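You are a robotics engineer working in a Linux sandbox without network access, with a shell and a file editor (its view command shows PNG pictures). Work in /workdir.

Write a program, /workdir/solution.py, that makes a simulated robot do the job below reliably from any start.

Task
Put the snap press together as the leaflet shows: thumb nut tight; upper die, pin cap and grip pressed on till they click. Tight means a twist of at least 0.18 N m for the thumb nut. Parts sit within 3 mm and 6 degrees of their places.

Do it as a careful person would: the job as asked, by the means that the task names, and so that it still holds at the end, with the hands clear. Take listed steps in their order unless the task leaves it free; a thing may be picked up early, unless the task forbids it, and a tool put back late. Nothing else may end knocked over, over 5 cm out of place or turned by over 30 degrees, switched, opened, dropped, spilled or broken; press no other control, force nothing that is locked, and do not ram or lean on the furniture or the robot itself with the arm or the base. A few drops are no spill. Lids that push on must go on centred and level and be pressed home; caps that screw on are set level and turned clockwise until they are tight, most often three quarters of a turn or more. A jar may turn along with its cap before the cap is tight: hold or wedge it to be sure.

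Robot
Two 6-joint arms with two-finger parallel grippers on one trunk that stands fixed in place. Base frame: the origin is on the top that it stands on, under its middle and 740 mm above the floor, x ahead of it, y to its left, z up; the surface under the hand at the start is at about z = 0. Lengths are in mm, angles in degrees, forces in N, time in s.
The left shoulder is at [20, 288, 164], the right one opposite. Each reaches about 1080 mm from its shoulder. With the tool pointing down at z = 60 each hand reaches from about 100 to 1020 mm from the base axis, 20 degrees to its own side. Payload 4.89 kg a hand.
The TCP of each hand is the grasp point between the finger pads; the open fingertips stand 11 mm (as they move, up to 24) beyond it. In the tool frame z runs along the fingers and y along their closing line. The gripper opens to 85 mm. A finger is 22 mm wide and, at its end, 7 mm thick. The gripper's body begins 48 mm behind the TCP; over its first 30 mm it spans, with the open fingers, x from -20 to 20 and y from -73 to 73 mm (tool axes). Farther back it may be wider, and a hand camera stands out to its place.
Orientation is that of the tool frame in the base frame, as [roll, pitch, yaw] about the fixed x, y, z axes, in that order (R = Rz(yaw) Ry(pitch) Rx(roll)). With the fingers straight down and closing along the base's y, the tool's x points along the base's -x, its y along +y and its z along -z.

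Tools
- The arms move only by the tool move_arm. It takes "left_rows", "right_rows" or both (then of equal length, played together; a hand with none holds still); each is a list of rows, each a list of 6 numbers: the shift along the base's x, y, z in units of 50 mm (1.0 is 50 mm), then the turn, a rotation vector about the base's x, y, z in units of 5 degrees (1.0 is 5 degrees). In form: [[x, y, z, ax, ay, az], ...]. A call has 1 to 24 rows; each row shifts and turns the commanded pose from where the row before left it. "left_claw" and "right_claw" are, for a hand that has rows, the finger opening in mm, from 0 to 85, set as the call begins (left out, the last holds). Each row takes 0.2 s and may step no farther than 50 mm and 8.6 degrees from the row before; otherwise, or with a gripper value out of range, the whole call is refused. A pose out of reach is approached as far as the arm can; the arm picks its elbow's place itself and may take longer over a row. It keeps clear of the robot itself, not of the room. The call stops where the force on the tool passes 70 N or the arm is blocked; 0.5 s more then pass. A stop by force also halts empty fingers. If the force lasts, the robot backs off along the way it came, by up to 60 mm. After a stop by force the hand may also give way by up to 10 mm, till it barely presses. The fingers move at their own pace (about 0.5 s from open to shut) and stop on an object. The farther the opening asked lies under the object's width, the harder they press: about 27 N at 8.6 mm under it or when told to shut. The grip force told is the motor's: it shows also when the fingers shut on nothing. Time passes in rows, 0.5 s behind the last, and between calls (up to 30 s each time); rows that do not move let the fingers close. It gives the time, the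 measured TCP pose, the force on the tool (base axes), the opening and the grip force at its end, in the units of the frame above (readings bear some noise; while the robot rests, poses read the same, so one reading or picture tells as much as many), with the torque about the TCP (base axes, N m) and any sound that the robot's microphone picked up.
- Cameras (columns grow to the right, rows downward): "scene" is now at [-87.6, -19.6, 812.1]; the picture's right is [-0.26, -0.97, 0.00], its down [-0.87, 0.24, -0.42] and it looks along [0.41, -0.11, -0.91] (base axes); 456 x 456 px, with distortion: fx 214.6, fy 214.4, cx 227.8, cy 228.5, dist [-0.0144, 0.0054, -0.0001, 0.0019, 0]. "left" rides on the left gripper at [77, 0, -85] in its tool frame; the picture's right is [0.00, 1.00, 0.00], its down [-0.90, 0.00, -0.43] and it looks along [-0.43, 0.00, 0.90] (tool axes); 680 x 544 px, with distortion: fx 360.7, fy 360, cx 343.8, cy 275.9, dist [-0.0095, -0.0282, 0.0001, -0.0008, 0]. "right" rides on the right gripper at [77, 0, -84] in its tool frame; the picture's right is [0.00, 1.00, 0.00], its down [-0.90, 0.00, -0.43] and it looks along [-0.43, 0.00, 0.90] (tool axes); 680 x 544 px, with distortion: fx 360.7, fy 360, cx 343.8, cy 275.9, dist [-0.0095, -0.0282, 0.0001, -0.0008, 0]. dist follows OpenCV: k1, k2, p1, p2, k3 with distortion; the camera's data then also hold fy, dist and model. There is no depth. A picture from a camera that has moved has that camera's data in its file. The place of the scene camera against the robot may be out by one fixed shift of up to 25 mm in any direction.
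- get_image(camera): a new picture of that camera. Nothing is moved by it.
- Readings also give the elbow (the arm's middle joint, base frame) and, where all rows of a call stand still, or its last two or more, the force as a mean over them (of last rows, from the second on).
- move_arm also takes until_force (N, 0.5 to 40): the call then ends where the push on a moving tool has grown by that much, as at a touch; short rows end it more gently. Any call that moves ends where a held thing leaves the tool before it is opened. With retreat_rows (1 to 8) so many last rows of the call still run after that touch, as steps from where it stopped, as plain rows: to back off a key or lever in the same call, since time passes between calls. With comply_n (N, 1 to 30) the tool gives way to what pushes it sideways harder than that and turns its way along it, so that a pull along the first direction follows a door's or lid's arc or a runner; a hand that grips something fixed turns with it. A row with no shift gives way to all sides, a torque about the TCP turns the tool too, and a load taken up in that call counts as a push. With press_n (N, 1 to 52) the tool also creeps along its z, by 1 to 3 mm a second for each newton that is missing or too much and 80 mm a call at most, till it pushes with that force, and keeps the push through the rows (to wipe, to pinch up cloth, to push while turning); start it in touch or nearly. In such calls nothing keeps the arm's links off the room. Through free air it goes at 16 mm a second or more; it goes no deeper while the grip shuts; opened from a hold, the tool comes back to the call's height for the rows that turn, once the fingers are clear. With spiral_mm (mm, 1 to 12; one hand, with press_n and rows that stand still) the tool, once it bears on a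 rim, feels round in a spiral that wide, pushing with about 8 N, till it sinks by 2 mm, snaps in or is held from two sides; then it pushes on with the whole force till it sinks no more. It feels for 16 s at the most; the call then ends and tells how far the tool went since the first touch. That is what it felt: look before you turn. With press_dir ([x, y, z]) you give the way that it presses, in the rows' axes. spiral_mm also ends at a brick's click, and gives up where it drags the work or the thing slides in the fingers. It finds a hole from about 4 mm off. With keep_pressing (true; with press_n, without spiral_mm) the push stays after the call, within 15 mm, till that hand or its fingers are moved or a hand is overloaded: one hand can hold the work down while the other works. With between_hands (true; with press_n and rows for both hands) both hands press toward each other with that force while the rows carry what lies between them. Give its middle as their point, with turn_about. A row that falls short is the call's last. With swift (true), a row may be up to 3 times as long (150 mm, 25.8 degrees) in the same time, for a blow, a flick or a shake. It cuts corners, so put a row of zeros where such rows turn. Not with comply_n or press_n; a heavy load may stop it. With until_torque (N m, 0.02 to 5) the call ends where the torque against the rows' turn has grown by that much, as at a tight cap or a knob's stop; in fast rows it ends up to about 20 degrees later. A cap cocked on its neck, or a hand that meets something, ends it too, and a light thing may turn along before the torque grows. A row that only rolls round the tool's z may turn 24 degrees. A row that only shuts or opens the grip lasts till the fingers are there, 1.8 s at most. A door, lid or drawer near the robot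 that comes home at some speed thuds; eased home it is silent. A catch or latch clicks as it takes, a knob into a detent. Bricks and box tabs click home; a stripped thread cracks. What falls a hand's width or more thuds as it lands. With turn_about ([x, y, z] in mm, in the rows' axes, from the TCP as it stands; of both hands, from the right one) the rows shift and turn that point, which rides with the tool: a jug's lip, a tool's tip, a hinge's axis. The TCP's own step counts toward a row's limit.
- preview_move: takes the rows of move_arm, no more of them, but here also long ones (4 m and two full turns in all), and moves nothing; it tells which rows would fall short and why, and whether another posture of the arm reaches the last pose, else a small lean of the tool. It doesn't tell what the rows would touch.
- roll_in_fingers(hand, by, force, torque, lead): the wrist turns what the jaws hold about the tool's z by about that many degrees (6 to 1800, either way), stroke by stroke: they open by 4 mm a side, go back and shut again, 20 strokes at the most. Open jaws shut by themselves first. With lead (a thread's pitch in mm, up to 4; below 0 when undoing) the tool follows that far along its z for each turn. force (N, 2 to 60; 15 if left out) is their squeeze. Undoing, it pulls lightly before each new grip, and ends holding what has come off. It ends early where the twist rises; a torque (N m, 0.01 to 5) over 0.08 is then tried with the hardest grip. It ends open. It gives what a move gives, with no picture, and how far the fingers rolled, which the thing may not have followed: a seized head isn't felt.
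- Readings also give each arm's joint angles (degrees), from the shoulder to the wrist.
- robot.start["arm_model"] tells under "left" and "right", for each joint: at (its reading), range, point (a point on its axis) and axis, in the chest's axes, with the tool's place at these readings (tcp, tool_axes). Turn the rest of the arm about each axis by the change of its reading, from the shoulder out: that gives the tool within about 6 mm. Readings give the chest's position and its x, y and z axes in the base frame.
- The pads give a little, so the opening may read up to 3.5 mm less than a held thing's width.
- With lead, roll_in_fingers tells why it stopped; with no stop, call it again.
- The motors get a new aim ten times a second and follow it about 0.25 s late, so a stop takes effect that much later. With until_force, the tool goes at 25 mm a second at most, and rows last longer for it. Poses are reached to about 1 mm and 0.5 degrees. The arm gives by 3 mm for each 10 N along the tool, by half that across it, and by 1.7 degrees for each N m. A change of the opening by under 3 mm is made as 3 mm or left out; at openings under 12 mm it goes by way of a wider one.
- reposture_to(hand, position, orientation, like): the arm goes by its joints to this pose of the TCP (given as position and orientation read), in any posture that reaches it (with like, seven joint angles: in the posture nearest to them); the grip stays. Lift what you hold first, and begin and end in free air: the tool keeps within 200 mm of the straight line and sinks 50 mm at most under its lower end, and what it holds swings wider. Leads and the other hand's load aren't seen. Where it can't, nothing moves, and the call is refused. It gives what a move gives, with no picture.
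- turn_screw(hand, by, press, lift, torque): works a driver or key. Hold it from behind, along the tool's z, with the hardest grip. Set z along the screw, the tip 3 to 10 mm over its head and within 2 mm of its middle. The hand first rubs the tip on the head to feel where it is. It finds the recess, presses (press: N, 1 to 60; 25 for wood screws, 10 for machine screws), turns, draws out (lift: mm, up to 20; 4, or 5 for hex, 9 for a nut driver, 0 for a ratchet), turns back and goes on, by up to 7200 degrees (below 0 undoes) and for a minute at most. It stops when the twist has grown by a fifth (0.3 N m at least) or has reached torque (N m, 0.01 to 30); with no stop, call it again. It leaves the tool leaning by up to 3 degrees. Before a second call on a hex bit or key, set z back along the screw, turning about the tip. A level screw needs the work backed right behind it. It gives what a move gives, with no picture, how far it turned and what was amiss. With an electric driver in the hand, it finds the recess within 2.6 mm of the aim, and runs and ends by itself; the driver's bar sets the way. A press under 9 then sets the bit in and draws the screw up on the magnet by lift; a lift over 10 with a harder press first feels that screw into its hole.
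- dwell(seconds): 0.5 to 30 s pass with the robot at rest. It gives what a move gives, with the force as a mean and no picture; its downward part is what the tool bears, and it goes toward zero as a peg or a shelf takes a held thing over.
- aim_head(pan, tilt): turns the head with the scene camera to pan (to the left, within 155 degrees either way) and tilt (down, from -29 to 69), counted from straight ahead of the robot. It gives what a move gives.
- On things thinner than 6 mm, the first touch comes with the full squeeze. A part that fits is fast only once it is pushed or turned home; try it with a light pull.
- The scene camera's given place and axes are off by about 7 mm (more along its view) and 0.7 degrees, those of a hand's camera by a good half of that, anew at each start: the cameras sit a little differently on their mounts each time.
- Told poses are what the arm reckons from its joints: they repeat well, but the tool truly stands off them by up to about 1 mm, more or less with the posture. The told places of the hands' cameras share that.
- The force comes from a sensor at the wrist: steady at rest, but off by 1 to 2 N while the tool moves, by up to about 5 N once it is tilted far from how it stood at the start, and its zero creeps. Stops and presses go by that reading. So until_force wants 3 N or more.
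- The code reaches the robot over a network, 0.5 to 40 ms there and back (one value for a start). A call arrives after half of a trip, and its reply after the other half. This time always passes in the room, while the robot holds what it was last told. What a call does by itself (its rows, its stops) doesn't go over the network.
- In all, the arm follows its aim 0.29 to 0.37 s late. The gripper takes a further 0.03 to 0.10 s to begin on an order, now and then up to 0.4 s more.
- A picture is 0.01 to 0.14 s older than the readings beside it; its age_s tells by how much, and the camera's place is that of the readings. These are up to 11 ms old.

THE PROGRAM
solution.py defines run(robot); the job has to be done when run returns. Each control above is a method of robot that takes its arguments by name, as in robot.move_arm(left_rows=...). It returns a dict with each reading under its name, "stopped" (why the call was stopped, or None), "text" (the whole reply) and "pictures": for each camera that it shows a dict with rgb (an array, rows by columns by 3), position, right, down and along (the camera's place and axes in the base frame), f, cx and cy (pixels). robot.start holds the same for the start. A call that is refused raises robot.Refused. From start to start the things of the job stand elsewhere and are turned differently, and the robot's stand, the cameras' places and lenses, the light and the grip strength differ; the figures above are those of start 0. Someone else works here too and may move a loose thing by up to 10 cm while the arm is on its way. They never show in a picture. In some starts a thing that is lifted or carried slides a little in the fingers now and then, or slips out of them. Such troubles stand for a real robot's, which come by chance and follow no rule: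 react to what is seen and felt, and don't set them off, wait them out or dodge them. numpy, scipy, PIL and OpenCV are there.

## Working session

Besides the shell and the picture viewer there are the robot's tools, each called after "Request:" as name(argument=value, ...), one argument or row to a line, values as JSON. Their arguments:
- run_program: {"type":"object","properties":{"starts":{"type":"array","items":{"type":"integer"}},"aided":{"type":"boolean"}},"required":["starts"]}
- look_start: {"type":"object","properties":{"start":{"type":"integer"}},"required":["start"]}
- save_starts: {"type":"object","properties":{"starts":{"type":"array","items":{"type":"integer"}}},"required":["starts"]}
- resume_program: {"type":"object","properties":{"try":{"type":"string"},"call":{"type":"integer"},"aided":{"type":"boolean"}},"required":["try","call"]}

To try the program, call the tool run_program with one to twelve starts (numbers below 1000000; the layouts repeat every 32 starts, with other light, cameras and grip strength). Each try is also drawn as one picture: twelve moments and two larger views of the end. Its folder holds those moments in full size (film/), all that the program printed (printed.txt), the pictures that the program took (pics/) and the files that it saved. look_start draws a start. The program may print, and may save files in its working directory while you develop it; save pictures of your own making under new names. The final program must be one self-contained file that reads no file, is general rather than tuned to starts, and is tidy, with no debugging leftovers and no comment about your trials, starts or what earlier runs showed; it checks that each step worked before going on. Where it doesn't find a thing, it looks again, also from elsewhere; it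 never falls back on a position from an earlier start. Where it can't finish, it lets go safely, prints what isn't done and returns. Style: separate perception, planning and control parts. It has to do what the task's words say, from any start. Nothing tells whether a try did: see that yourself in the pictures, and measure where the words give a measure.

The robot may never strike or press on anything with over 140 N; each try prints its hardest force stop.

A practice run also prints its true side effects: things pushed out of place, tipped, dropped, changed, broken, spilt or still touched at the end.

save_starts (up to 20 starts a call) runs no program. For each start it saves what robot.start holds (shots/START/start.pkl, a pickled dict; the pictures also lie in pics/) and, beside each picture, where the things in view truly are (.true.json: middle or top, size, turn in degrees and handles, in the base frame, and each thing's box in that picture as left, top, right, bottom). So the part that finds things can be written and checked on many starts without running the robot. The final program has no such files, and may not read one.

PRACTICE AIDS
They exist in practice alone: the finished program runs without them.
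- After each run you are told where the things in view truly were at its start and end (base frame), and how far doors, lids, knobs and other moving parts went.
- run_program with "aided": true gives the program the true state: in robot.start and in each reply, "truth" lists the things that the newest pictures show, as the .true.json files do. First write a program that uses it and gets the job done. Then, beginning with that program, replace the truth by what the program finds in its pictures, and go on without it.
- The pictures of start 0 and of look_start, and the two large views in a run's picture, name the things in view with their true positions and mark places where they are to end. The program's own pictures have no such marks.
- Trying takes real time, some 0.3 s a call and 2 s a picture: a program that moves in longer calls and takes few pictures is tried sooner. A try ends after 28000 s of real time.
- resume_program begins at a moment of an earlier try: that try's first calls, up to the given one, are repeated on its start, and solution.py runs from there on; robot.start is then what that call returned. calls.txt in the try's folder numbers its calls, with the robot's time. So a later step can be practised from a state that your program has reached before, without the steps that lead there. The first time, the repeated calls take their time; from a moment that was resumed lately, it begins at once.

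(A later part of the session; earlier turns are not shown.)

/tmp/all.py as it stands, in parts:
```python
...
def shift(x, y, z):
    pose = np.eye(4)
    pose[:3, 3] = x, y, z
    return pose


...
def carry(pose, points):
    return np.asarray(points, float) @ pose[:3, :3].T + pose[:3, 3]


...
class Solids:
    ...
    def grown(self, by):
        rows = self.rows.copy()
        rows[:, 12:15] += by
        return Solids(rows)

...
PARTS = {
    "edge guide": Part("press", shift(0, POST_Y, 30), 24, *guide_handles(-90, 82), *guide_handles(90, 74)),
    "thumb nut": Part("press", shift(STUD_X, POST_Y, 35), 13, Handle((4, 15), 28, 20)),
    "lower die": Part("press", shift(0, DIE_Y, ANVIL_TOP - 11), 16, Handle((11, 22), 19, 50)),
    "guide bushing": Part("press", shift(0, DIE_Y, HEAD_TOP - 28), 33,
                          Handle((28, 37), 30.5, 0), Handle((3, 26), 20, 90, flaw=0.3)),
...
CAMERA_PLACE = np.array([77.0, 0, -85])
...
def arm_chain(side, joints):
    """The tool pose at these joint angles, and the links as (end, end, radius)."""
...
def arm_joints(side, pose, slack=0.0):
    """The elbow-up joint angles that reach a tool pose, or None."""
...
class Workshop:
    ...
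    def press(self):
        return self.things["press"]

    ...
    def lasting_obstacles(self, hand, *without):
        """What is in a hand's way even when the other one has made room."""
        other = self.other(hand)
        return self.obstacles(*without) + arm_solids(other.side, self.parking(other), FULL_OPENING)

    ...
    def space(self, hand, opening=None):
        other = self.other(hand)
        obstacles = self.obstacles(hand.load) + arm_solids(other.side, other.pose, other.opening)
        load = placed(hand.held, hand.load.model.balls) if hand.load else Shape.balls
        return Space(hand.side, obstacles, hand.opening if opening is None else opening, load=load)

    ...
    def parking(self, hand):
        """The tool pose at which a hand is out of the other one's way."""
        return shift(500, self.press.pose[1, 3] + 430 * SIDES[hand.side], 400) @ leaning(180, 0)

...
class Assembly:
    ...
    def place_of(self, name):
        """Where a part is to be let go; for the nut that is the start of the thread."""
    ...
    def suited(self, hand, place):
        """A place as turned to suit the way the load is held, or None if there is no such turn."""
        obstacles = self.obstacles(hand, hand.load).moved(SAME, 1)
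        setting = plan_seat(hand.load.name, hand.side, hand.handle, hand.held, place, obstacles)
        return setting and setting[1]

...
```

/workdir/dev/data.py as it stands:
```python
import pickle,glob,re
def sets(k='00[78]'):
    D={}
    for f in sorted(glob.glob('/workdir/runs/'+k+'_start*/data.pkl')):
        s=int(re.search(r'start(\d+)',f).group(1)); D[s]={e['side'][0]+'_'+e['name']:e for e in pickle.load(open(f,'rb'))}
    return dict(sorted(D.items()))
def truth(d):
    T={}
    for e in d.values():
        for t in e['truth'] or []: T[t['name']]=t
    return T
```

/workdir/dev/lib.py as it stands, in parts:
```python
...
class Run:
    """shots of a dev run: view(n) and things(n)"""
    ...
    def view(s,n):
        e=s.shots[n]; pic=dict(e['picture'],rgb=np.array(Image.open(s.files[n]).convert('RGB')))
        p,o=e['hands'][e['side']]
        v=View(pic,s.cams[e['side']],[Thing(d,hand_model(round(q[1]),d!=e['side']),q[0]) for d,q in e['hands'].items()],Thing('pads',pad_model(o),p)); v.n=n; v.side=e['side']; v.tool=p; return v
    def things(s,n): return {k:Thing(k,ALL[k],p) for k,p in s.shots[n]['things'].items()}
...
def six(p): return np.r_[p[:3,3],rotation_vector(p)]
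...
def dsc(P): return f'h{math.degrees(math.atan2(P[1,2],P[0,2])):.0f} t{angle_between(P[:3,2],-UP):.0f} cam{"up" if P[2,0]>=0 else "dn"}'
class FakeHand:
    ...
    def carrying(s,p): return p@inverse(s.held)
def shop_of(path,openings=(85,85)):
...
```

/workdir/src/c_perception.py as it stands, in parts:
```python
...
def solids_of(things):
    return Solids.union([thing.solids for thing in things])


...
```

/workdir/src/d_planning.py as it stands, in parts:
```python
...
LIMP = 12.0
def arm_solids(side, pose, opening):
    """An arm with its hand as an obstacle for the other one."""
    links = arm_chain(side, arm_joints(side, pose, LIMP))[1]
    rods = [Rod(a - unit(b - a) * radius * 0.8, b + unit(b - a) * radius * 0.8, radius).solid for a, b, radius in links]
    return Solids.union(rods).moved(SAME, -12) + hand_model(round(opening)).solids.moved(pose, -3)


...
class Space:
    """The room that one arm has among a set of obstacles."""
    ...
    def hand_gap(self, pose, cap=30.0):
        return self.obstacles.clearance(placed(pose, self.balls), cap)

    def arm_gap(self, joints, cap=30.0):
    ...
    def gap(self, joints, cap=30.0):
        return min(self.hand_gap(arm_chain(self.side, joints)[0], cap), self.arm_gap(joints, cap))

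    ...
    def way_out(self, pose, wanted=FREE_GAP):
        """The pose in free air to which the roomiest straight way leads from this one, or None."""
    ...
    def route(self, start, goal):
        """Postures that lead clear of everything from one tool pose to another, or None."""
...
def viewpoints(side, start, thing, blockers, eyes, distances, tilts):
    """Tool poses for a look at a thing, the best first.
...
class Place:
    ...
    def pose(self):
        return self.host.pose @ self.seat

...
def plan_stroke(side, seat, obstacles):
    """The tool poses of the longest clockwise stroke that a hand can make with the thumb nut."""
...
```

```bash
cd /workdir; cat src/a_geometry.py
```

```text
"""Puts the snap press together as its leaflet shows.

Lengths are in mm, angles in degrees, forces in N.  A pose is a 4 x 4 matrix.
The file has five parts: geometry and models, perception, planning, control,
and the job itself.
"""
import collections
import copy
import functools
import itertools
import math
from dataclasses import dataclass, field, replace

import cv2
import numpy as np
from scipy.spatial.transform import Rotation


class Trouble(Exception):
    """A step went wrong in a way that another attempt may put right."""


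# =============================================================================
# Geometry and models
# =============================================================================

SAME = np.eye(4)
UP = np.array([0.0, 0.0, 1.0])


def shift(x, y, z):
    pose = np.eye(4)
    pose[:3, 3] = x, y, z
    return pose


def turn(x, y, z):
    """The pose that turns by this rotation vector."""
    pose = np.eye(4)
    pose[:3, :3] = cv2.Rodrigues(np.radians(np.array([x, y, z], float)))[0]
    return pose


def inverse(pose):
    back = np.eye(4)
    back[:3, :3] = pose[:3, :3].T
    back[:3, 3] = -pose[:3, 3] @ pose[:3, :3]
    return back


def carry(pose, points):
    return np.asarray(points, float) @ pose[:3, :3].T + pose[:3, 3]


def placed(pose, balls):
    return np.hstack([carry(pose, balls[:, :3]), balls[:, 3:]])


def cross(a, b):
    return np.array([a[1] * b[2] - a[2] * b[1], a[2] * b[0] - a[0] * b[2], a[0] * b[1] - a[1] * b[0]])


def unit(vector):
    vector = np.asarray(vector, float)
    return vector / (np.linalg.norm(vector, axis=-1, keepdims=True) + 1e-12)


def rotation_vector(pose):
    return Rotation.from_matrix(pose[:3, :3]).as_rotvec(degrees=True)


def angle_between(a, b):
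    return math.degrees(math.acos(np.clip(unit(a) @ unit(b), -1, 1)))


def pointing(axis):
    """The least turn that takes z to this direction."""
    hinge = cross(UP, unit(axis))
    hinge = unit(hinge) if np.linalg.norm(hinge) > 1e-9 else np.array([1.0, 0, 0])
    return turn(*hinge * angle_between(UP, axis))


def leaning(heading, tilt, roll=0):
    """A tool orientation: z points down, tilted towards the heading.

    With no roll the camera is on the upper side of the hand.
    """
    return turn(0, 0, heading) @ turn(0, -tilt, 0) @ turn(180, 0, 0) @ turn(0, 0, roll)


def between(a, b, share):
    """The pose at this share of the straight way from a to b."""
    pose = turn(*share * rotation_vector(b @ inverse(a))) @ a
    pose[:3, 3] = a[:3, 3] + share * (b[:3, 3] - a[:3, 3])
    return pose


def spread(low, high, step):
    """Evenly spaced values from low to high, no more than a step apart."""
    return np.linspace(low, high, max(1, math.ceil(abs(high - low) / step - 1e-9)) + 1)


class Solids:
    """A set of boxes and cylinders that answers distance and sight queries.

    A row holds a frame (9 + 3 numbers), half sizes (3), whether it is round,
    and a margin that is added to distances from it.
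    """

    def __init__(self, rows=()):
        self.rows = np.array(rows, float).reshape(-1, 17)
        self.axes = self.rows[:, :9].reshape(-1, 3, 3)
        self.centres = self.rows[:, 9:12]
        self.halves = self.rows[:, 12:15]
        self.round = self.rows[:, 15] > 0
        self.margins = self.rows[:, 16]

    @classmethod
    def one(cls, frame, halves, is_round):
        return cls([[*frame[:3, :3].ravel(), *frame[:3, 3], *halves, is_round, 0]])

    @classmethod
    def union(cls, sets):
        return cls(np.vstack([np.zeros((0, 17))] + [s.rows for s in sets]))

    def __add__(self, other):
        return Solids.union([self, other])

    def moved(self, pose, margin=0.0):
        rows = self.rows.copy()
        rows[:, :9] = (pose[:3, :3] @ self.axes).reshape(-1, 9)
        rows[:, 9:12] = carry(pose, self.centres)
        rows[:, 16] += margin
        return Solids(rows)

    def grown(self, by):
        rows = self.rows.copy()
        rows[:, 12:15] += by
        return Solids(rows)

    def near(self, point, reach):
        return Solids(self.rows[self.distances(np.array([point]))[:, 0] < reach])

    def without(self, balls, reach):
        """The solids that don't come within reach of these balls."""
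        return Solids(self.rows[self.distances(balls[:, :3]).min(1) > reach])

    def above(self, height):
        return Solids(self.rows[self.centres[:, 2] + (np.abs(self.axes[:, 2]) * self.halves).sum(1) > height])

    def in_line(self, point, eye, reach):
        """The solids that may stand between the eye and what lies within reach of a point."""
        way = point - eye
        shares = np.clip((self.centres - eye) @ way / (way @ way), 0, 1)
        aside = np.linalg.norm(self.centres - eye - shares[:, None] * way, axis=1)
        return Solids(self.rows[aside < reach + np.linalg.norm(self.halves, axis=1)])

    def local(self, points):
        """The x, y and z of every point in every solid's frame."""
        axes = self.axes.transpose(2, 0, 1)
        return axes @ points.T - (axes * self.centres).sum(2, keepdims=True)

    def distances(self, points):
        """Signed distance of every point from every solid."""
        x, y, z = np.abs(self.local(points))
        x[self.round], y[self.round] = np.sqrt(x[self.round] ** 2 + y[self.round] ** 2), -1e6
        x, y, z = (values - half[:, None] for values, half in zip((x, y, z), self.halves.T))
        outside = np.sqrt(np.maximum(x, 0) ** 2 + np.maximum(y, 0) ** 2 + np.maximum(z, 0) ** 2)
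        return outside + np.minimum(np.maximum(np.maximum(x, y), z), 0) + self.margins[:, None]

    def clearance(self, balls, cap=60.0):
        """Least gap to these balls (x, y, z, radius), told up to a cap."""
        middle = balls[:, :3].mean(0)
        reach = (np.linalg.norm(balls[:, :3] - middle, axis=1) + balls[:, 3]).max()
        close = self.near(middle, reach + cap)
        return (close.distances(balls[:, :3]) - balls[:, 3]).min(initial=cap)

    def hide(self, points, eye):
        """Which points lie behind a solid as seen from the eye."""
        start = self.local(points)
        ray = self.local(np.array([eye])) - start
        ray[np.abs(ray) < 1e-9] = 1e-9
        halves = self.halves.T[..., None] - 0.15
        first, second = (-halves - start) / ray, (halves - start) / ray
        enter, leave = np.minimum(first, second), np.maximum(first, second)
        flat, slope = start[:2, self.round], ray[:2, self.round]
        a, b = (slope ** 2).sum(0), (slope * flat).sum(0)
        root = np.sqrt(np.maximum(b * b - a * ((flat ** 2).sum(0) - halves[0, self.round] ** 2), 0))
        enter[0, self.round], leave[0, self.round] = (-b - root) / a, (-b + root) / a
        enter, leave = enter.max(0), leave.min(0)
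        return ((leave > np.maximum(enter, 0)) & (enter < 1)).any(0)


class Shape:
    """A piece of a model: its solid, its edges and balls that cover its skin."""

    solid = Solids()
    edges = np.zeros((0, 6))
    balls = np.zeros((0, 4))

    def contour(self, eye):
        """Points and tangents of the edges that depend on the viewpoint."""
        return np.zeros((0, 6))


def line_edges(a, b, step):
    a, b = np.asarray(a, float), np.asarray(b, float)
    count = max(2, round(np.linalg.norm(b - a) / step))
    shares = (np.arange(count)[:, None] + 0.5) / count
    return np.hstack([a + (b - a) * shares, np.tile(unit(b - a), (count, 1))])


def circle_edges(centre, axis, radius, step):
    across, along = pointing(axis)[:3, :2].T
    angles = np.linspace(0, 2 * np.pi, max(10, round(2 * np.pi * radius / step)), endpoint=False)[:, None]
    return np.hstack([np.asarray(centre) + radius * (across * np.cos(angles) + along * np.sin(angles)),
                      along * np.cos(angles) - across * np.sin(angles)])


class Line(Shape):
    def __init__(self, a, b, step=3):
        self.edges = line_edges(a, b, step)


class Ring(Shape):
    def __init__(self, centre, radius, axis=UP, step=2.5):
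        self.edges = circle_edges(centre, axis, radius, step)


class Box(Shape):
    """A box; step is the spacing of its edge samples (None: no edges to be seen).

    joined names the faces, such as '-z', along which it merges with a neighbour.
    """

    def __init__(self, xs, ys, zs, step=None, joined=(), frame=SAME, grid=8):
        self.spans = np.sort(np.array([xs, ys, zs], float))
        self.frame, self.grid = frame, grid
        self.solid = Solids.one(frame @ shift(*self.spans.mean(1)), np.ptp(self.spans, axis=1) / 2, False)
        lines = []
        for along, sides in itertools.product(range(3), itertools.product((0, 1), repeat=2)):
            across = [axis for axis in range(3) if axis != along]
            if step and not any("-+"[side] + "xyz"[axis] in joined for axis, side in zip(across, sides)):
                ends = np.empty((2, 3))
                ends[:, along] = self.spans[along]
                ends[:, across] = self.spans[across, sides]
                lines.append(line_edges(*carry(frame, ends), step))
        self.edges = np.vstack([Shape.edges] + lines)

    def balls(self):
        points = np.array(list(itertools.product(*(spread(*span, self.grid) for span in self.spans))))
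        on_skin = (np.isclose(points, self.spans[:, 0]) | np.isclose(points, self.spans[:, 1])).any(1)
        return np.pad(carry(self.frame, points[on_skin]), ((0, 0), (0, 1)))

    @property
    def corners(self):
        return carry(self.frame, list(itertools.product(*self.spans)))


class Rod(Shape):
    """A cylinder, or a cone if two radii are given; rims tells which ends show an edge."""

    def __init__(self, a, b, radius, step=None, rims="ab"):
        self.a, self.b = np.asarray(a, float), np.asarray(b, float)
        self.radii = np.broadcast_to(np.asarray(radius, float), 2)
        self.step, self.axis, self.length = step, unit(self.b - self.a), np.linalg.norm(self.b - self.a)
        self.solid = Solids.one(shift(*(self.a + self.b) / 2) @ pointing(self.axis),
                                (self.radii.min(), self.radii.min(), self.length / 2), True)
        if step:
            self.edges = np.vstack([Shape.edges] + [
                circle_edges(end, self.axis, r, step)
                for key, end, r in zip("ab", (self.a, self.b), self.radii) if key in rims])

    def hoops(self, shares, step):
        return np.vstack([circle_edges(self.a + share * (self.b - self.a), self.axis,
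                                       np.interp(share, (0, 1), self.radii), step)[:, :3] for share in shares])

    def balls(self):
        return np.pad(self.hoops(spread(0, 1, 12 / self.length), 8), ((0, 0), (0, 1)))

    def corners(self):
        return self.hoops((0, 1), 4)

    def contour(self, eye):
        height = (eye - self.a) @ self.axis
        outward = eye - self.a - height * self.axis
        radius = self.radii[0] + (self.radii[1] - self.radii[0]) * height / self.length
        cosine = radius / (np.linalg.norm(outward) + 1e-9)
        if not self.step or abs(cosine) >= 1:
            return super().contour(eye)
        outward = unit(outward)
        sideways = cross(self.axis, outward) * math.sqrt(1 - cosine ** 2)
        return np.vstack([line_edges(self.a + side * self.radii[0], self.b + side * self.radii[1], self.step)
                          for side in (outward * cosine + sideways, outward * cosine - sideways)])


def rod_balls(a, b, radius):
    shares = spread(0, 1, radius / np.linalg.norm(b - a))[:, None]
    return np.hstack([a + (b - a) * shares, np.full_like(shares, radius)])


class Link(Rod):
    """A rod with round ends, as the links of the robot have."""

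    def balls(self):
        return rod_balls(self.a, self.b, self.radii[0])


class Model:
    """The shape of one rigid thing in its own frame.

    The shapes are of the colour named, the trim is of any other, and mirrors
    may or may not show it.  twins are the turns about its centre after which
    its silhouette is much the same.
    """

    def __init__(self, *shapes, colour="grey", trim=(), mirrors=(), twins=()):
        self.coloured, self.shapes, self.colour = (*mirrors, *shapes), (*mirrors, *shapes, *trim), colour
        self.mirrors = [shape.corners for shape in mirrors]
        self.twins = [SAME] + [turn(*vector) for vector in twins]
        self.solids = Solids.union([shape.solid for shape in self.shapes])
        self.edges = np.vstack([shape.edges for shape in self.shapes])

    def balls(self):
        return np.vstack([shape.balls for shape in self.shapes])

    def hulls(self):
        return [shape.corners for shape in self.coloured if len(shape.solid.rows)]

    def all_hulls(self):
        return [shape.corners for shape in self.shapes if len(shape.solid.rows)]

    def centre(self):
        corners = np.vstack(self.hulls[len(self.mirrors):] or [self.edges[:, :3]])
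        return (corners.min(0) + corners.max(0)) / 2

    def girth(self):
        """The middle one of its three extents."""
        return np.median(np.ptp(np.vstack(self.hulls), axis=0))

    def length_axis(self):
        return np.eye(3)[np.ptp(np.vstack(self.hulls), axis=0).argmax()]

    def is_round(self):
        return not any(isinstance(shape, Box) for shape in self.shapes)

    def radius(self):
        return np.linalg.norm(np.vstack([self.edges[:, :3], *self.hulls]) - self.centre, axis=1).max()

    def outline(self, eye):
        """Points and tangents of the edges that the thing itself does not hide."""
        edges = np.vstack([self.edges] + [shape.contour(eye) for shape in self.shapes])
        return edges[~self.solids.hide(edges[:, :3], eye)]


def upright(x, y, zs, radius, step=None, rims="ab"):
    return Rod((x, y, zs[0]), (x, y, zs[1]), radius, step, rims)


def section(zs, radius, rims="ab", step=2.0):
    """A stretch of a turned part, whose axis is z."""
    return upright(0, 0, zs, radius, step, rims)
```

```bash
cd /workdir; cat > /tmp/t60.py <<'E'
exec(open('/workdir/dev/lib.py').read())
for st in ('130','146'):
    job,shop=shop_of(f'/workdir/runs/040_start70/state{st}.pkl',(36 if st=='130' else 85,85))
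    L,R=shop.hands['left'],shop.hands['right']
    for h in (L,R):
        sp=shop.space(h); j=arm_joints(h.side,h.pose,LIMP)
        print(h.side,six(h.pose),j,'hand gap',sp.hand_gap(h.pose),'arm gap',sp.arm_gap(j),'wayout',(lambda o:o is not None and six(o)[:3])(sp.way_out(h.pose)))
        g=shop.parking(h); print('  park',arm_joints(h.side,g),sp.gap(arm_joints(h.side,g)))
        t=time.time(); print('  route to park',sp.route(h.pose,g),time.time()-t)
    nut=shop.things['thumb nut']; seat=shop.press.pose@PARTS['thumb nut'].seat
    for h in (L,R):
        P=plan_stroke(h.side,seat,shop.lasting_obstacles(h,nut)); print(h.side,len(P),dsc(P[0]),arm_joints(h.side,P[0]))
        sp=shop.space(h,36); o=sp.way_out(P[0]); print('   out',o is not None and (six(o),arm_joints(h.side,o), sp.gap(arm_joints(h.side,o))))
        if o is not None: t=time.time(); print('   route',shop.space(h,85).route(h.pose,o),time.time()-t, shop.space(h,85).gap(arm_joints(h.side,o)))
E
OMP_NUM_THREADS=1 python3 /tmp/t60.py
```

```text
left [ 249.12  -74.36   70.14 -108.96  -90.53  -48.56] [ 65.68  38.41  81.88  77.82 115.13 -24.98] hand gap 25.650059206015584 arm gap 14.310386093126766 wayout [249.12 -74.36  70.14]
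  park [-16.18  -9.25  90.67  81.41  90.   -16.18] 19.999999999999886
  route to park None 0.7934420108795166
right [ 383.08  -15.29  173.09   -0.   -135.     -0.  ] [27.2  25.44 85.03 68.82 71.14 19.98] hand gap 22.56545537280747 arm gap 9.039135175046752 wayout [383.08 -15.29 173.09]
  park [-21.82  -9.11  90.55  81.44  90.   -21.82] 19.529770341516368
  route to park [array([27.2 , 25.44, 85.03, 68.82, 71.14, 19.98]), array([-21.82,  -9.11,  90.55,  81.44,  90.  , -21.82])] 0.06785821914672852
left 16 h42 t25 camdn [ 62.16  17.49 117.18 128.27 114.22 105.38]
   out (array([241.41, -33.05,  99.55, -55.77, 145.88,  12.32]), array([ 64.  ,  14.74, 113.67, 121.2 , 114.  , 107.38]), np.float64(24.746217130573854))
   route None 0.6647474765777588 25.19580562206895
right 20 h63 t35 camdn [ 37.63   9.69 153.5  195.55  75.89 -21.1 ]
   out False
left [500.   409.75 400.     0.   180.     0.  ] [-16.39  -9.26  90.67  81.41  90.   -16.39] hand gap 30.0 arm gap 20.0 wayout [500.   409.75 400.  ]
  park [-16.39  -9.26  90.67  81.41  90.   -16.39] 20.0
  route to park [array([-16.39,  -9.26,  90.67,  81.41,  90.  , -16.39]), array([-16.39,  -9.26,  90.67,  81.41,  90.  , -16.39])] 0.003554105758666992
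right [ 387.11  -14.78  182.55    0.42 -135.2     0.08] [27.17 25.43 83.52 67.42 71.4  19.7 ] hand gap 25.71254407021174 arm gap 30.0 wayout [387.11 -14.78 182.55]
  park [-21.62  -9.13  90.56  81.43  90.   -21.62] 20.000000000000114
  route to park [array([27.17, 25.43, 83.52, 67.42, 71.4 , 19.7 ]), array([-21.62,  -9.13,  90.56,  81.43,  90.  , -21.62])] 0.0199432373046875
left 16 h42 t25 camdn [ 62.02  17.28 117.37 128.28 114.21 105.23]
   out (array([241.94, -31.49, 100.18, -55.78, 145.9 ,  12.35]), array([ 63.86,  14.53, 113.86, 121.2 , 113.99, 107.23]), np.float64(25.530638872251814))
   route [array([-16.39,  -9.26,  90.67,  81.41,  90.  , -16.39]), array([-16.39,  -9.26,  90.67,  81.41,  90.  , -16.39]), array([ 35.61, -26.25, 105.  ,  91.5 ,  60.93,  70.74]), array([ 63.86,  10.4 , 110.27, 113.5 , 113.99, 107.23]), array([ 63.86,  14.53, 113.86, 121.2 , 113.99, 107.23])] 0.825559139251709 25.195805622071585
right 20 h63 t35 camdn [ 37.8    9.68 153.21 195.26  75.96 -20.95]
   out (array([245.03, -44.83,  96.34, -77.31, 126.54,  24.36]), array([ 35.56,  -3.06, 155.2 , 184.02,  74.77, -22.91]), np.float64(25.534170957196768))
   route None 3.824877977371216 12.427596628556913
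```

```bash
cd /workdir; tail -22 runs/040_start64/log.txt | cut -c1-520; tail -8 runs/040_start64/calls.txt | cut -c1-400; ls runs/040_start64 | head -50; ls runs/040_start64/film
```

```text
#522 t1122 == state picked guide bushing
#531 t1146    [move_arm] {'right_claw': 85.0} r:p[313.2 -71.6 250.4] F[-2.   2.2  1.7] T[-0.16  0.06 -0.16] o84.8 g0.1 stop=stopped in row 12 (right hand): the force on the tool passed its limit at 74 N (the readings are from after the stop) (hand on the other arm); the commanded pose is now the measured one {'stops so far': '1, the hardest at 74 N'}
#531 t1146 TROUBLE guide bushing : the right arm stopped in row 12 (right hand): the force on the tool passed its limit at 74 N (the readings are from after the stop) (hand on the other arm); the commanded pose is now the measured one @ ['step', 'mount', 'line_up', 'measure', 'look_at', 'look_from', 'follow', 'play', 'drive'] l:[ 340.7 -159.7  182.9] h-103 t5 camdn o30.4 F[ 2.5 -1.  -0.6] r:[313.2 -71.6 250.4] h3 t55 camdn o84.8 F[-2.   2.2  1.7]
#531 t1146 == state trouble
#531 t1146 MOUNTED 3
#532 t1146 VERDICT press [329.0, -121.0, 98.0] -89.0 {'guide': 1.3, 'b nut': 0.4, 'r die': 243.3, 'shing': 31.0, 'pring': 242.0, 'ram': 339.2, 'lever': 282.3, 't pin': 288.3, 'n cap': 380.4, ' grip': 327.0}
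#532 t1146 look_at
    return self.look_from(hand, viewpoints(hand.side, hand.pose, thing, blockers, eyes, distances, tilts), keep_off)
           ~~~~~~~~~~~~~~^^^^^^^^^^^^^^^^^^^^^^^^^^^^^^^^^^^^^^^^^^^^^^^^^^^^^^^^^^^^^^^^^^^^^^^^^^^^^^^^^^^^^^^^^^^
  File "solution.py", line 1885, in look_from
    hand.follow(route, FULL_OPENING)
    ~~~~~~~~~~~^^^^^^^^^^^^^^^^^^^^^
  File "solution.py", line 1753, in follow
    self.play(poses[1:-1] or poses, claw)
    ~~~~~~~~~^^^^^^^^^^^^^^^^^^^^^^^^^^^^
  File "solution.py", line 1686, in play
    return drive({self: poses}, {self: claw}, **options)
  File "solution.py", line 1630, in drive
    raise Trouble(f"the {leader.side} arm {stop}")
<run_path>.Trouble: the right arm stopped in row 12 (right hand): the force on the tool passed its limit at 74 N (the readings are from after the stop) (hand on the other arm); the commanded pose is now the measured one

#532 t1146 end
525 1128.5 s move_arm
526 1128.5 s get_image
527 1131.8 s move_arm
528 1132.6 s move_arm
529 1132.6 s get_image
530 1143.0 s move_arm
531 1145.8 s move_arm
532 1145.8 s get_image
calls.txt
film
film.png
log.txt
pics
printed.txt
shots.pkl
solution.py
state118.pkl
state138.pkl
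state175.pkl
state190.pkl
state203.pkl
state259.pkl
state273.pkl
state299.pkl
state41.pkl
state459.pkl
state466.pkl
state47.pkl
state487.pkl
state506.pkl
state522.pkl
state531.pkl
state72.pkl
state94.pkl
tiles0.jpg
tiles1.jpg
tiles2.jpg
00_0s.png
01_29s.png
02_57s.png
03_140s.png
04_209s.png
05_274s.png
06_368s.png
07_469s.png
08_615s.png
09_783s.png
10_1019s.png
11_1146s.png
```

View /workdir/runs/040_start64/film.png

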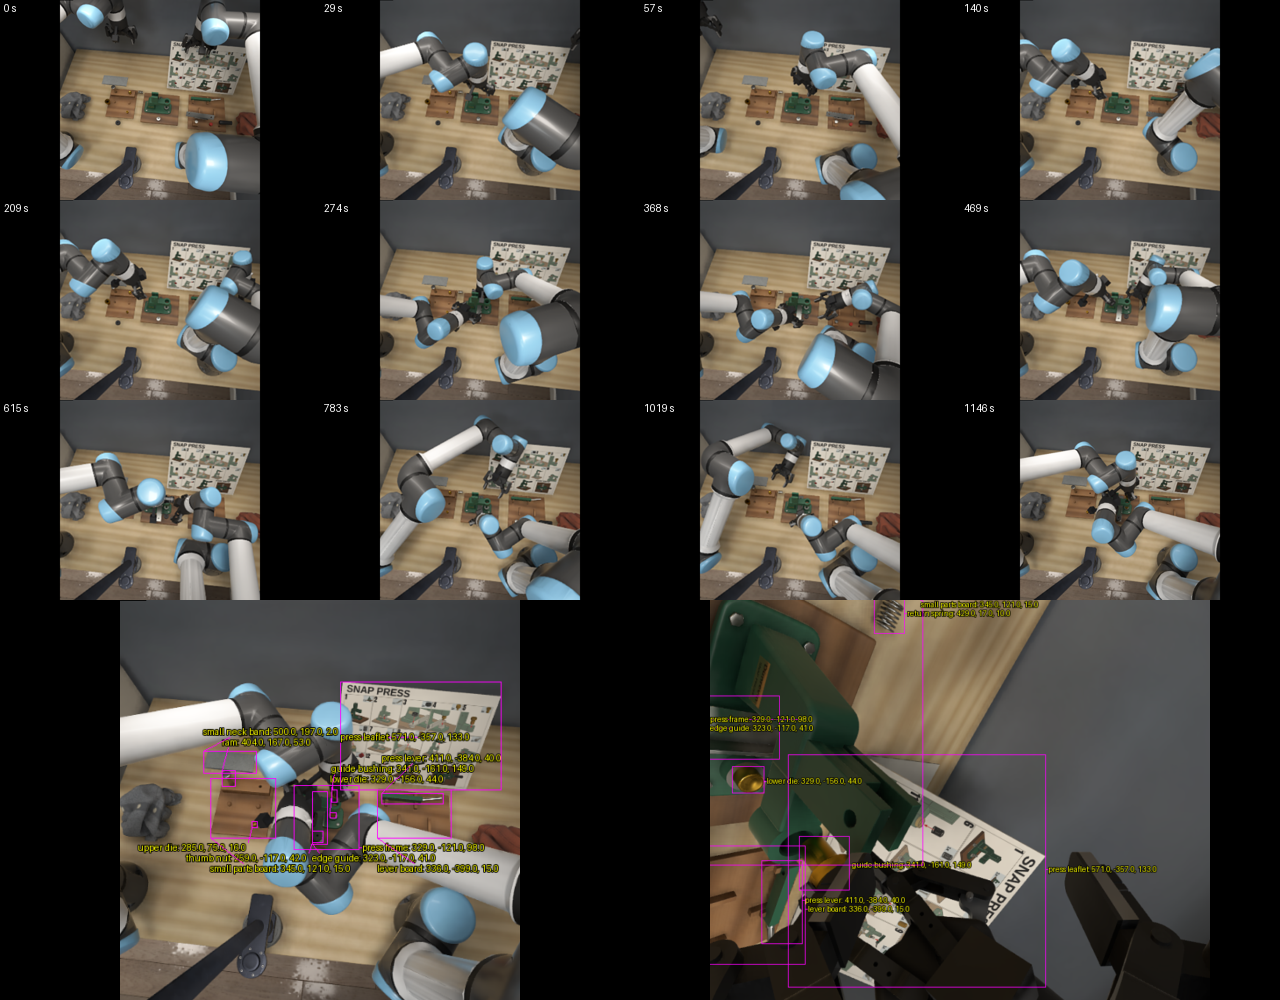

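```bash
cd /workdir; cat > /tmp/t61.py <<'E'
exec(open('/workdir/dev/lib.py').read())
r=Run('040_start64')
for n in (526,529):
    e=r.shots[n]; print(n,e['side'],{d:(six(q[0])[:3],dsc(q[0]),q[1],arm_joints(d,q[0],LIMP)) for d,q in e['hands'].items()})
job,shop=shop_of('/workdir/runs/040_start64/state531.pkl',(30,85))
L,R=shop.hands['left'],shop.hands['right']
print(six(L.pose),six(R.pose),arm_joints('right',R.pose,LIMP))
R.pose=r.shots[529]['hands']['right'][0]; L.pose=r.shots[529]['hands']['left'][0]
sp=shop.space(R,85); print('start gap',sp.gap(arm_joints('right',R.pose,LIMP)))
thing=L.load; thing.pose=L.pose@L.held
place=job.place_of('guide bushing'); turned=job.suited(L,place)
at_seat=arm_solids('left',L.carrying(turned.pose),L.opening+8)
blockers=(solids_of(each for each in shop.known if each.name!=thing.name).grown(-1)+shop.clutter+arm_solids('left',L.pose,L.opening))
eye=carry(R.pose,CAMERA_PLACE)
ch=viewpoints('right',R.pose,thing,blockers,[eye],(170,210,260),(75,60,45,30))
for pose in itertools.islice(filter(Space('right',sp.obstacles+at_seat,85).admits,ch),4):
    rt=sp.route(R.pose,pose); print(six(pose)[:3],dsc(pose),rt)
    if rt:
        for a,b in zip(rt,rt[1:]):
            for s in np.linspace(0,1,21):
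                j=a+(b-a)*s; P=arm_chain('right',j)[0]; print('   ',j,P[:3,3],dsc(P),round(sp.hand_gap(P,70),1),round(sp.arm_gap(j,70),1))
        break
E
OMP_NUM_THREADS=1 python3 /tmp/t61.py; sed -n '/#522/,/#531/p' runs/040_start64/log.txt | cut -c1-200
```

```text
526 left {'left': (array([ 330.3, -157.4,  187.8]), 'h176 t0 camup', 30.4, array([ 52.74,  21.22,  88.18, 109.31,  89.89,   3.24])), 'right': (array([ 219.5, -158.4,  183.5]), 'h0 t45 camdn', 84.8, array([ 61.55, -24.72, 151.96, 152.52, 128.18,  52.73]))}
529 right {'left': (array([ 330.3, -157.5,  187.9]), 'h176 t0 camup', 30.4, array([ 52.75,  21.23,  88.15, 109.29,  89.89,   3.25])), 'right': (array([ 194.7, -157.6,  236.3]), 'h-0 t58 camdn', 84.8, array([ 75.43, -25.11, 149.13, 145.18, 145.04,  64.34]))}
[ 329.66 -157.47  188.12  -75.3  -163.42   -0.03] [313.2  -71.6  250.4   63.29 112.16  36.33] [ 57.82  -7.22 139.18 171.88 132.26 100.7 ]
start gap 28.168728718769785
[ 390.13 -217.36  164.34] h135 t60 camup None
[ 372.51 -230.89  164.34] h120 t60 camup None
[ 372.48 -230.85  141.94] h120 t75 camup None
[ 351.98 -239.39  164.34] h105 t60 camup [array([ 75.43, -25.11, 149.13, 145.18, 145.04,  64.34]), array([ 87.05, -31.9 , 109.25,  81.36, 147.61,  84.88]), array([ -3.03, -44.62, 116.19,  69.  , 125.88,  50.3 ]), array([-34.64, -13.45, 111.12,  44.82,  55.89,  23.02]), array([-26.33,  -9.25, 133.9 ,  75.81,  49.43,  29.62])]
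    [ 75.43 -25.11 149.13 145.18 145.04  64.34] [ 194.7 -157.6  236.3] h-0 t58 camdn 57.3 28.2
    [ 76.01 -25.45 147.14 141.99 145.17  65.37] [ 193.5  -151.65  246.92] h-0 t58 camdn 53.7 28.0
    [ 76.59 -25.79 145.14 138.8  145.3   66.39] [ 192.06 -146.24  257.89] h-0 t58 camdn 51.8 27.8
    [ 77.17 -26.13 143.15 135.61 145.43  67.42] [ 190.39 -141.4   269.2 ] h-0 t57 camdn 50.2 27.6
    [ 77.75 -26.47 141.16 132.42 145.56  68.45] [ 188.51 -137.14  280.81] h-0 t57 camdn 48.7 27.4
    [ 78.33 -26.81 139.16 129.23 145.69  69.47] [ 186.44 -133.49  292.71] h-0 t57 camdn 49.8 27.2
    [ 78.91 -27.15 137.17 126.04 145.81  70.5 ] [ 184.18 -130.44  304.88] h-0 t57 camdn 53.9 27.0
    [ 79.5  -27.49 135.17 122.84 145.94  71.53] [ 181.76 -128.03  317.27] h-0 t57 camdn 52.1 26.8
    [ 80.08 -27.83 133.18 119.65 146.07  72.55] [ 179.2  -126.25  329.88] h-0 t57 camdn 45.9 26.6
    [ 80.66 -28.16 131.18 116.46 146.2   73.58] [ 176.51 -125.13  342.68] h-0 t57 camdn 39.6 26.4
    [ 81.24 -28.5  129.19 113.27 146.33  74.61] [ 173.71 -124.66  355.64] h-1 t57 camdn 32.3 26.2
    [ 81.82 -28.84 127.2  110.08 146.46  75.63] [ 170.82 -124.86  368.73] h-1 t57 camdn 25.1 26.0
    [ 82.4  -29.18 125.2  106.89 146.59  76.66] [ 167.86 -125.73  381.94] h-1 t57 camdn 19.4 25.8
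    [ 82.98 -29.52 123.21 103.7  146.71  77.69] [ 164.84 -127.28  395.22] h-1 t57 camdn 16.1 25.6
    [ 83.56 -29.86 121.21 100.51 146.84  78.72] [ 161.8  -129.51  408.57] h-1 t57 camdn 15.4 25.4
    [ 84.15 -30.2  119.22  97.31 146.97  79.74] [ 158.74 -132.43  421.94] h-0 t57 camdn 17.6 25.2
    [ 84.73 -30.54 117.22  94.12 147.1   80.77] [ 155.69 -136.03  435.32] h-0 t57 camdn 22.5 25.0
    [ 85.31 -30.88 115.23  90.93 147.23  81.8 ] [ 152.67 -140.31  448.68] h-0 t57 camdn 29.7 24.8
    [ 85.89 -31.22 113.23  87.74 147.36  82.82] [ 149.7  -145.28  461.99] h-0 t58 camdn 38.8 24.6
    [ 86.47 -31.56 111.24  84.55 147.48  83.85] [ 146.8  -150.92  475.22] h-0 t58 camdn 49.3 24.4
    [ 87.05 -31.9  109.25  81.36 147.61  84.88] [ 143.98 -157.24  488.36] h-0 t58 camdn 59.1 24.2
    [ 87.05 -31.9  109.25  81.36 147.61  84.88] [ 143.98 -157.24  488.36] h-0 t58 camdn 59.1 24.2
    [ 82.55 -32.53 109.59  80.74 146.53  83.15] [ 161.25 -169.17  483.31] h-5 t57 camdn 46.6 25.8
    [ 78.04 -33.17 109.94  80.12 145.44  81.42] [ 177.11 -182.17  478.26] h-10 t56 camdn 38.5 27.5
    [ 73.54 -33.81 110.29  79.5  144.35  79.69] [ 191.49 -196.1   473.21] h-14 t54 camdn 33.1 29.3
    [ 69.03 -34.44 110.63  78.89 143.27  77.96] [ 204.36 -210.8   468.18] h-19 t53 camdn 27.6 31.0
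    [ 64.53 -35.08 110.98  78.27 142.18  76.23] [ 215.68 -226.11  463.15] h-24 t52 camdn 24.2 32.8
    [ 60.03 -35.71 111.33  77.65 141.09  74.5 ] [ 225.44 -241.87  458.13] h-28 t51 camdn 22.9 34.6
    [ 55.52 -36.35 111.68  77.03 140.01  72.77] [ 233.65 -257.94  453.12] h-33 t50 camdn 23.8 36.4
    [ 51.02 -36.99 112.02  76.42 138.92  71.04] [ 240.33 -274.15  448.14] h-38 t49 camdn 19.7 38.2
    [ 46.51 -37.62 112.37  75.8  137.84  69.32] [ 245.5  -290.37  443.16] h-43 t48 camdn 20.2 40.1
    [ 42.01 -38.26 112.72  75.18 136.75  67.59] [ 249.21 -306.46  438.21] h-47 t47 camdn 24.2 41.9
    [ 37.5  -38.89 113.06  74.56 135.66  65.86] [ 251.53 -322.28  433.28] h-52 t46 camdn 27.7 43.8
    [ 33.   -39.53 113.41  73.94 134.58  64.13] [ 252.52 -337.72  428.36] h-57 t45 camdn 32.9 45.7
    [ 28.5  -40.17 113.76  73.33 133.49  62.4 ] [ 252.26 -352.67  423.48] h-62 t43 camdn 40.6 47.3
    [ 23.99 -40.8  114.1   72.71 132.4   60.67] [ 250.84 -367.02  418.62] h-67 t42 camdn 47.6 48.8
    [ 19.49 -41.44 114.45  72.09 131.32  58.94] [ 248.36 -380.69  413.79] h-72 t41 camdn 55.4 50.4
    [ 14.98 -42.08 114.8   71.47 130.23  57.21] [ 244.92 -393.59  408.98] h-76 t40 camdn 63.8 51.9
    [ 10.48 -42.71 115.15  70.85 129.14  55.48] [ 240.63 -405.68  404.21] h-81 t39 camdn 70.0 53.5
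    [  5.97 -43.35 115.49  70.24 128.06  53.75] [ 235.62 -416.88  399.48] h-86 t38 camdn 70.0 55.0
    [  1.47 -43.98 115.84  69.62 126.97  52.03] [ 229.98 -427.18  394.77] h-91 t37 camdn 70.0 56.6
    [ -3.03 -44.62 116.19  69.   125.88  50.3 ] [ 223.84 -436.54  390.11] h-97 t36 camdn 70.0 58.2
    [ -3.03 -44.62 116.19  69.   125.88  50.3 ] [ 223.84 -436.54  390.11] h-97 t36 camdn 70.0 58.2
    [ -4.61 -43.06 115.93  67.79 122.38  48.93] [ 225.76 -428.98  377.55] h-103 t33 camdn 70.0 63.3
    [ -6.2  -41.5  115.68  66.58 118.88  47.57] [ 227.51 -420.98  365.93] h-110 t30 camdn 70.0 64.6
    [ -7.78 -39.94 115.43  65.37 115.39  46.2 ] [ 229.25 -412.58  355.31] h-118 t27 camdn 70.0 64.2
    [ -9.36 -38.39 115.17  64.16 111.89  44.84] [ 231.13 -403.81  345.75] h-128 t25 camdn 70.0 63.9
    [-10.94 -36.83 114.92  62.96 108.39  43.48] [ 233.32 -394.75  337.28] h-139 t24 camdn 70.0 63.7
    [-12.52 -35.27 114.67  61.75 104.89  42.11] [ 235.94 -385.48  329.93] h-151 t23 camup 70.0 63.5
    [-14.1  -33.71 114.41  60.54 101.39  40.75] [ 239.16 -376.09  323.71] h-164 t23 camup 70.0 63.3
    [-15.68 -32.15 114.16  59.33  97.89  39.39] [ 243.08 -366.7   318.6 ] h-176 t24 camup 70.0 63.3
    [-17.26 -30.59 113.9   58.12  94.39  38.02] [ 247.83 -357.42  314.59] h173 t26 camup 65.6 63.2
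    [-18.84 -29.03 113.65  56.91  90.89  36.66] [ 253.52 -348.4   311.64] h163 t28 camup 57.6 63.3
    [-20.42 -27.48 113.4   55.7   87.39  35.29] [ 260.21 -339.78  309.71] h154 t30 camup 50.6 63.3
    [-22.   -25.92 113.14  54.49  83.89  33.93] [ 267.99 -331.72  308.74] h147 t33 camup 45.6 63.4
    [-23.58 -24.36 112.89  53.28  80.39  32.57] [ 276.9  -324.37  308.64] h140 t36 camup 43.7 63.5
    [-25.16 -22.8  112.64  52.07  76.89  31.2 ] [ 286.95 -317.91  309.34] h134 t40 camup 43.1 63.7
    [-26.74 -21.24 112.38  50.86  73.39  29.84] [ 298.16 -312.48  310.75] h128 t43 camup 45.1 63.8
    [-28.32 -19.68 112.13  49.65  69.89  28.47] [ 310.5  -308.25  312.74] h123 t46 camup 51.5 64.0
    [-29.9  -18.12 111.88  48.44  66.39  27.11] [ 323.92 -305.38  315.22] h119 t50 camup 53.9 64.2
    [-31.48 -16.57 111.62  47.23  62.89  25.75] [ 338.36 -304.01  318.07] h114 t53 camup 60.3 64.4
    [-33.06 -15.01 111.37  46.03  59.39  24.38] [ 353.73 -304.28  321.15] h109 t57 camup 70.0 64.6
    [-34.64 -13.45 111.12  44.82  55.89  23.02] [ 369.91 -306.31  324.34] h105 t60 camup 70.0 64.8
    [-34.64 -13.45 111.12  44.82  55.89  23.02] [ 369.91 -306.31  324.34] h105 t60 camup 70.0 64.8
    [-34.23 -13.24 112.25  46.37  55.57  23.35] [ 370.95 -303.97  315.69] h105 t60 camup 70.0 64.8
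    [-33.81 -13.03 113.39  47.92  55.24  23.68] [ 371.78 -301.5   307.07] h105 t60 camup 70.0 64.8
    [-33.4  -12.82 114.53  49.46  54.92  24.01] [ 372.42 -298.89  298.51] h105 t60 camup 70.0 64.9
    [-32.98 -12.61 115.67  51.01  54.6   24.34] [ 372.86 -296.16  289.99] h105 t60 camup 70.0 64.9
    [-32.57 -12.4  116.81  52.56  54.28  24.67] [ 373.11 -293.31  281.52] h105 t60 camup 70.0 64.9
    [-32.15 -12.19 117.95  54.11  53.95  25.  ] [ 373.14 -290.35  273.11] h105 t60 camup 70.0 64.9
    [-31.73 -11.98 119.09  55.66  53.63  25.33] [ 372.98 -287.27  264.77] h105 t60 camup 70.0 65.0
    [-31.32 -11.77 120.23  57.21  53.31  25.66] [ 372.61 -284.09  256.5 ] h105 t60 camup 68.2 65.0
    [-30.9  -11.56 121.37  58.76  52.98  25.99] [ 372.03 -280.8   248.3 ] h105 t60 camup 66.9 65.0
    [-30.49 -11.35 122.51  60.31  52.66  26.32] [ 371.25 -277.42  240.18] h105 t60 camup 66.5 65.0
    [-30.07 -11.14 123.64  61.86  52.34  26.65] [ 370.26 -273.95  232.14] h105 t60 camup 66.9 65.1
    [-29.66 -10.93 124.78  63.41  52.02  26.98] [ 369.06 -270.38  224.19] h105 t60 camup 65.7 65.1
    [-29.24 -10.72 125.92  64.96  51.69  27.31] [ 367.65 -266.74  216.34] h105 t60 camup 63.3 65.1
    [-28.82 -10.51 127.06  66.51  51.37  27.64] [ 366.04 -263.02  208.58] h105 t60 camup 60.9 65.1
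    [-28.41 -10.3  128.2   68.06  51.05  27.97] [ 364.22 -259.23  200.92] h105 t60 camup 58.3 65.2
    [-27.99 -10.09 129.34  69.61  50.73  28.3 ] [ 362.18 -255.38  193.38] h105 t60 camup 55.9 65.2
    [-27.58  -9.88 130.48  71.16  50.4   28.63] [ 359.94 -251.46  185.94] h105 t60 camup 54.4 65.2
    [-27.16  -9.67 131.62  72.71  50.08  28.96] [ 357.5  -247.48  178.62] h105 t60 camup 52.6 65.2
    [-26.75  -9.46 132.76  74.26  49.76  29.29] [ 354.84 -243.46  171.42] h105 t60 camup 48.1 65.2
    [-26.33  -9.25 133.9   75.81  49.43  29.62] [ 351.98 -239.39  164.34] h105 t60 camup 43.5 65.3
#522 t1122   picked guide bushing opening 30.4 cpu 0s
#522 t1122 == state picked guide bushing
#531 t1146    [move_arm] {'right_claw': 85.0} r:p[313.2 -71.6 250.4] F[-2.   2.2  1.7] T[-0.16  0.06 -0.16] o84.8 g0.1 stop=stopped in row 12 (right hand): the force on the tool passed its limit at 74
```

```bash
cd /workdir; cat > /tmp/t61.py <<'E'
exec(open('/workdir/dev/lib.py').read())
r=Run('040_start64')
job,shop=shop_of('/workdir/runs/040_start64/state531.pkl',(30.4,85))
L,R=shop.hands['left'],shop.hands['right']
endR=R.pose
R.pose=r.shots[529]['hands']['right'][0]; L.pose=r.shots[529]['hands']['left'][0]
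sp=shop.space(R,85); print('gap at end pose',sp.hand_gap(endR,70),sp.arm_gap(arm_joints('right',endR,LIMP),70))
for d in ((20,0,0),(40,0,0),(0,-20,0),(0,-40,0),(0,0,-40),(0,0,40)): print(d,sp.hand_gap(shift(*d)@endR,70))
thing=L.load; thing.pose=L.pose@L.held
place=job.place_of('guide bushing'); turned=job.suited(L,place)
at_seat=arm_solids('left',L.carrying(turned.pose),L.opening+8)
blockers=(solids_of(each for each in shop.known if each.name!=thing.name).grown(-1)+shop.clutter+arm_solids('left',L.pose,L.opening))
eye=r.view(529).eye
ch=viewpoints('right',R.pose,thing,blockers,[eye],(170,210,260),(75,60,45,30))
for pose in itertools.islice(filter(Space('right',sp.obstacles+at_seat,85).admits,ch),6):
    t=time.time(); rt=sp.route(R.pose,pose); print(six(pose)[:3],dsc(pose),rt,time.time()-t)
    if rt:
        print('  nearest to end',min(np.linalg.norm(arm_chain('right',a+(b-a)*s)[0][:3,3]-endR[:3,3]) for a,b in zip(rt,rt[1:]) for s in np.linspace(0,1,21)))
E
OMP_NUM_THREADS=1 python3 /tmp/t61.py
```

```text
gap at end pose -10.55221893725315 2.1532098949055083
(20, 0, 0) -19.568557024702045
(40, 0, 0) -22.32213350950728
(0, -20, 0) -7.996067666812882
(0, -40, 0) -13.59850393350379
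(0, 0, -40) -11.08558418176088
(0, 0, 40) -27.757184989859674
[ 390.13 -217.36  164.34] h135 t60 camup None 2.1951584815979004
[ 372.51 -230.89  164.34] h120 t60 camup None 2.216495990753174
[ 372.48 -230.85  141.94] h120 t75 camup None 2.29384446144104
[ 351.98 -239.39  164.34] h105 t60 camup [array([ 75.43, -25.11, 149.13, 145.18, 145.04,  64.34]), array([ 87.05, -31.9 , 109.25,  81.36, 147.61,  84.88]), array([ -3.03, -44.62, 116.19,  69.  , 125.88,  50.3 ]), array([-34.64, -13.45, 111.12,  44.82,  55.89,  23.02]), array([-26.33,  -9.25, 133.9 ,  75.81,  49.43,  29.62])] 1.5633556842803955
  nearest to end 142.48866079983281
[ 351.97 -239.34  141.94] h105 t75 camup None 2.5879600048065186
[ 389.8  -260.85  161.94] h120 t75 camup None 2.3283092975616455
```

```bash
cd /workdir; sed -n '/#616/,/#680/p' runs/040_start94/log.txt | cut -c1-620; echo; sed -n '/#39 /,/#160/p' runs/040_start67/log.txt | cut -c1-620 | head -90
```

```text
(no output)
```

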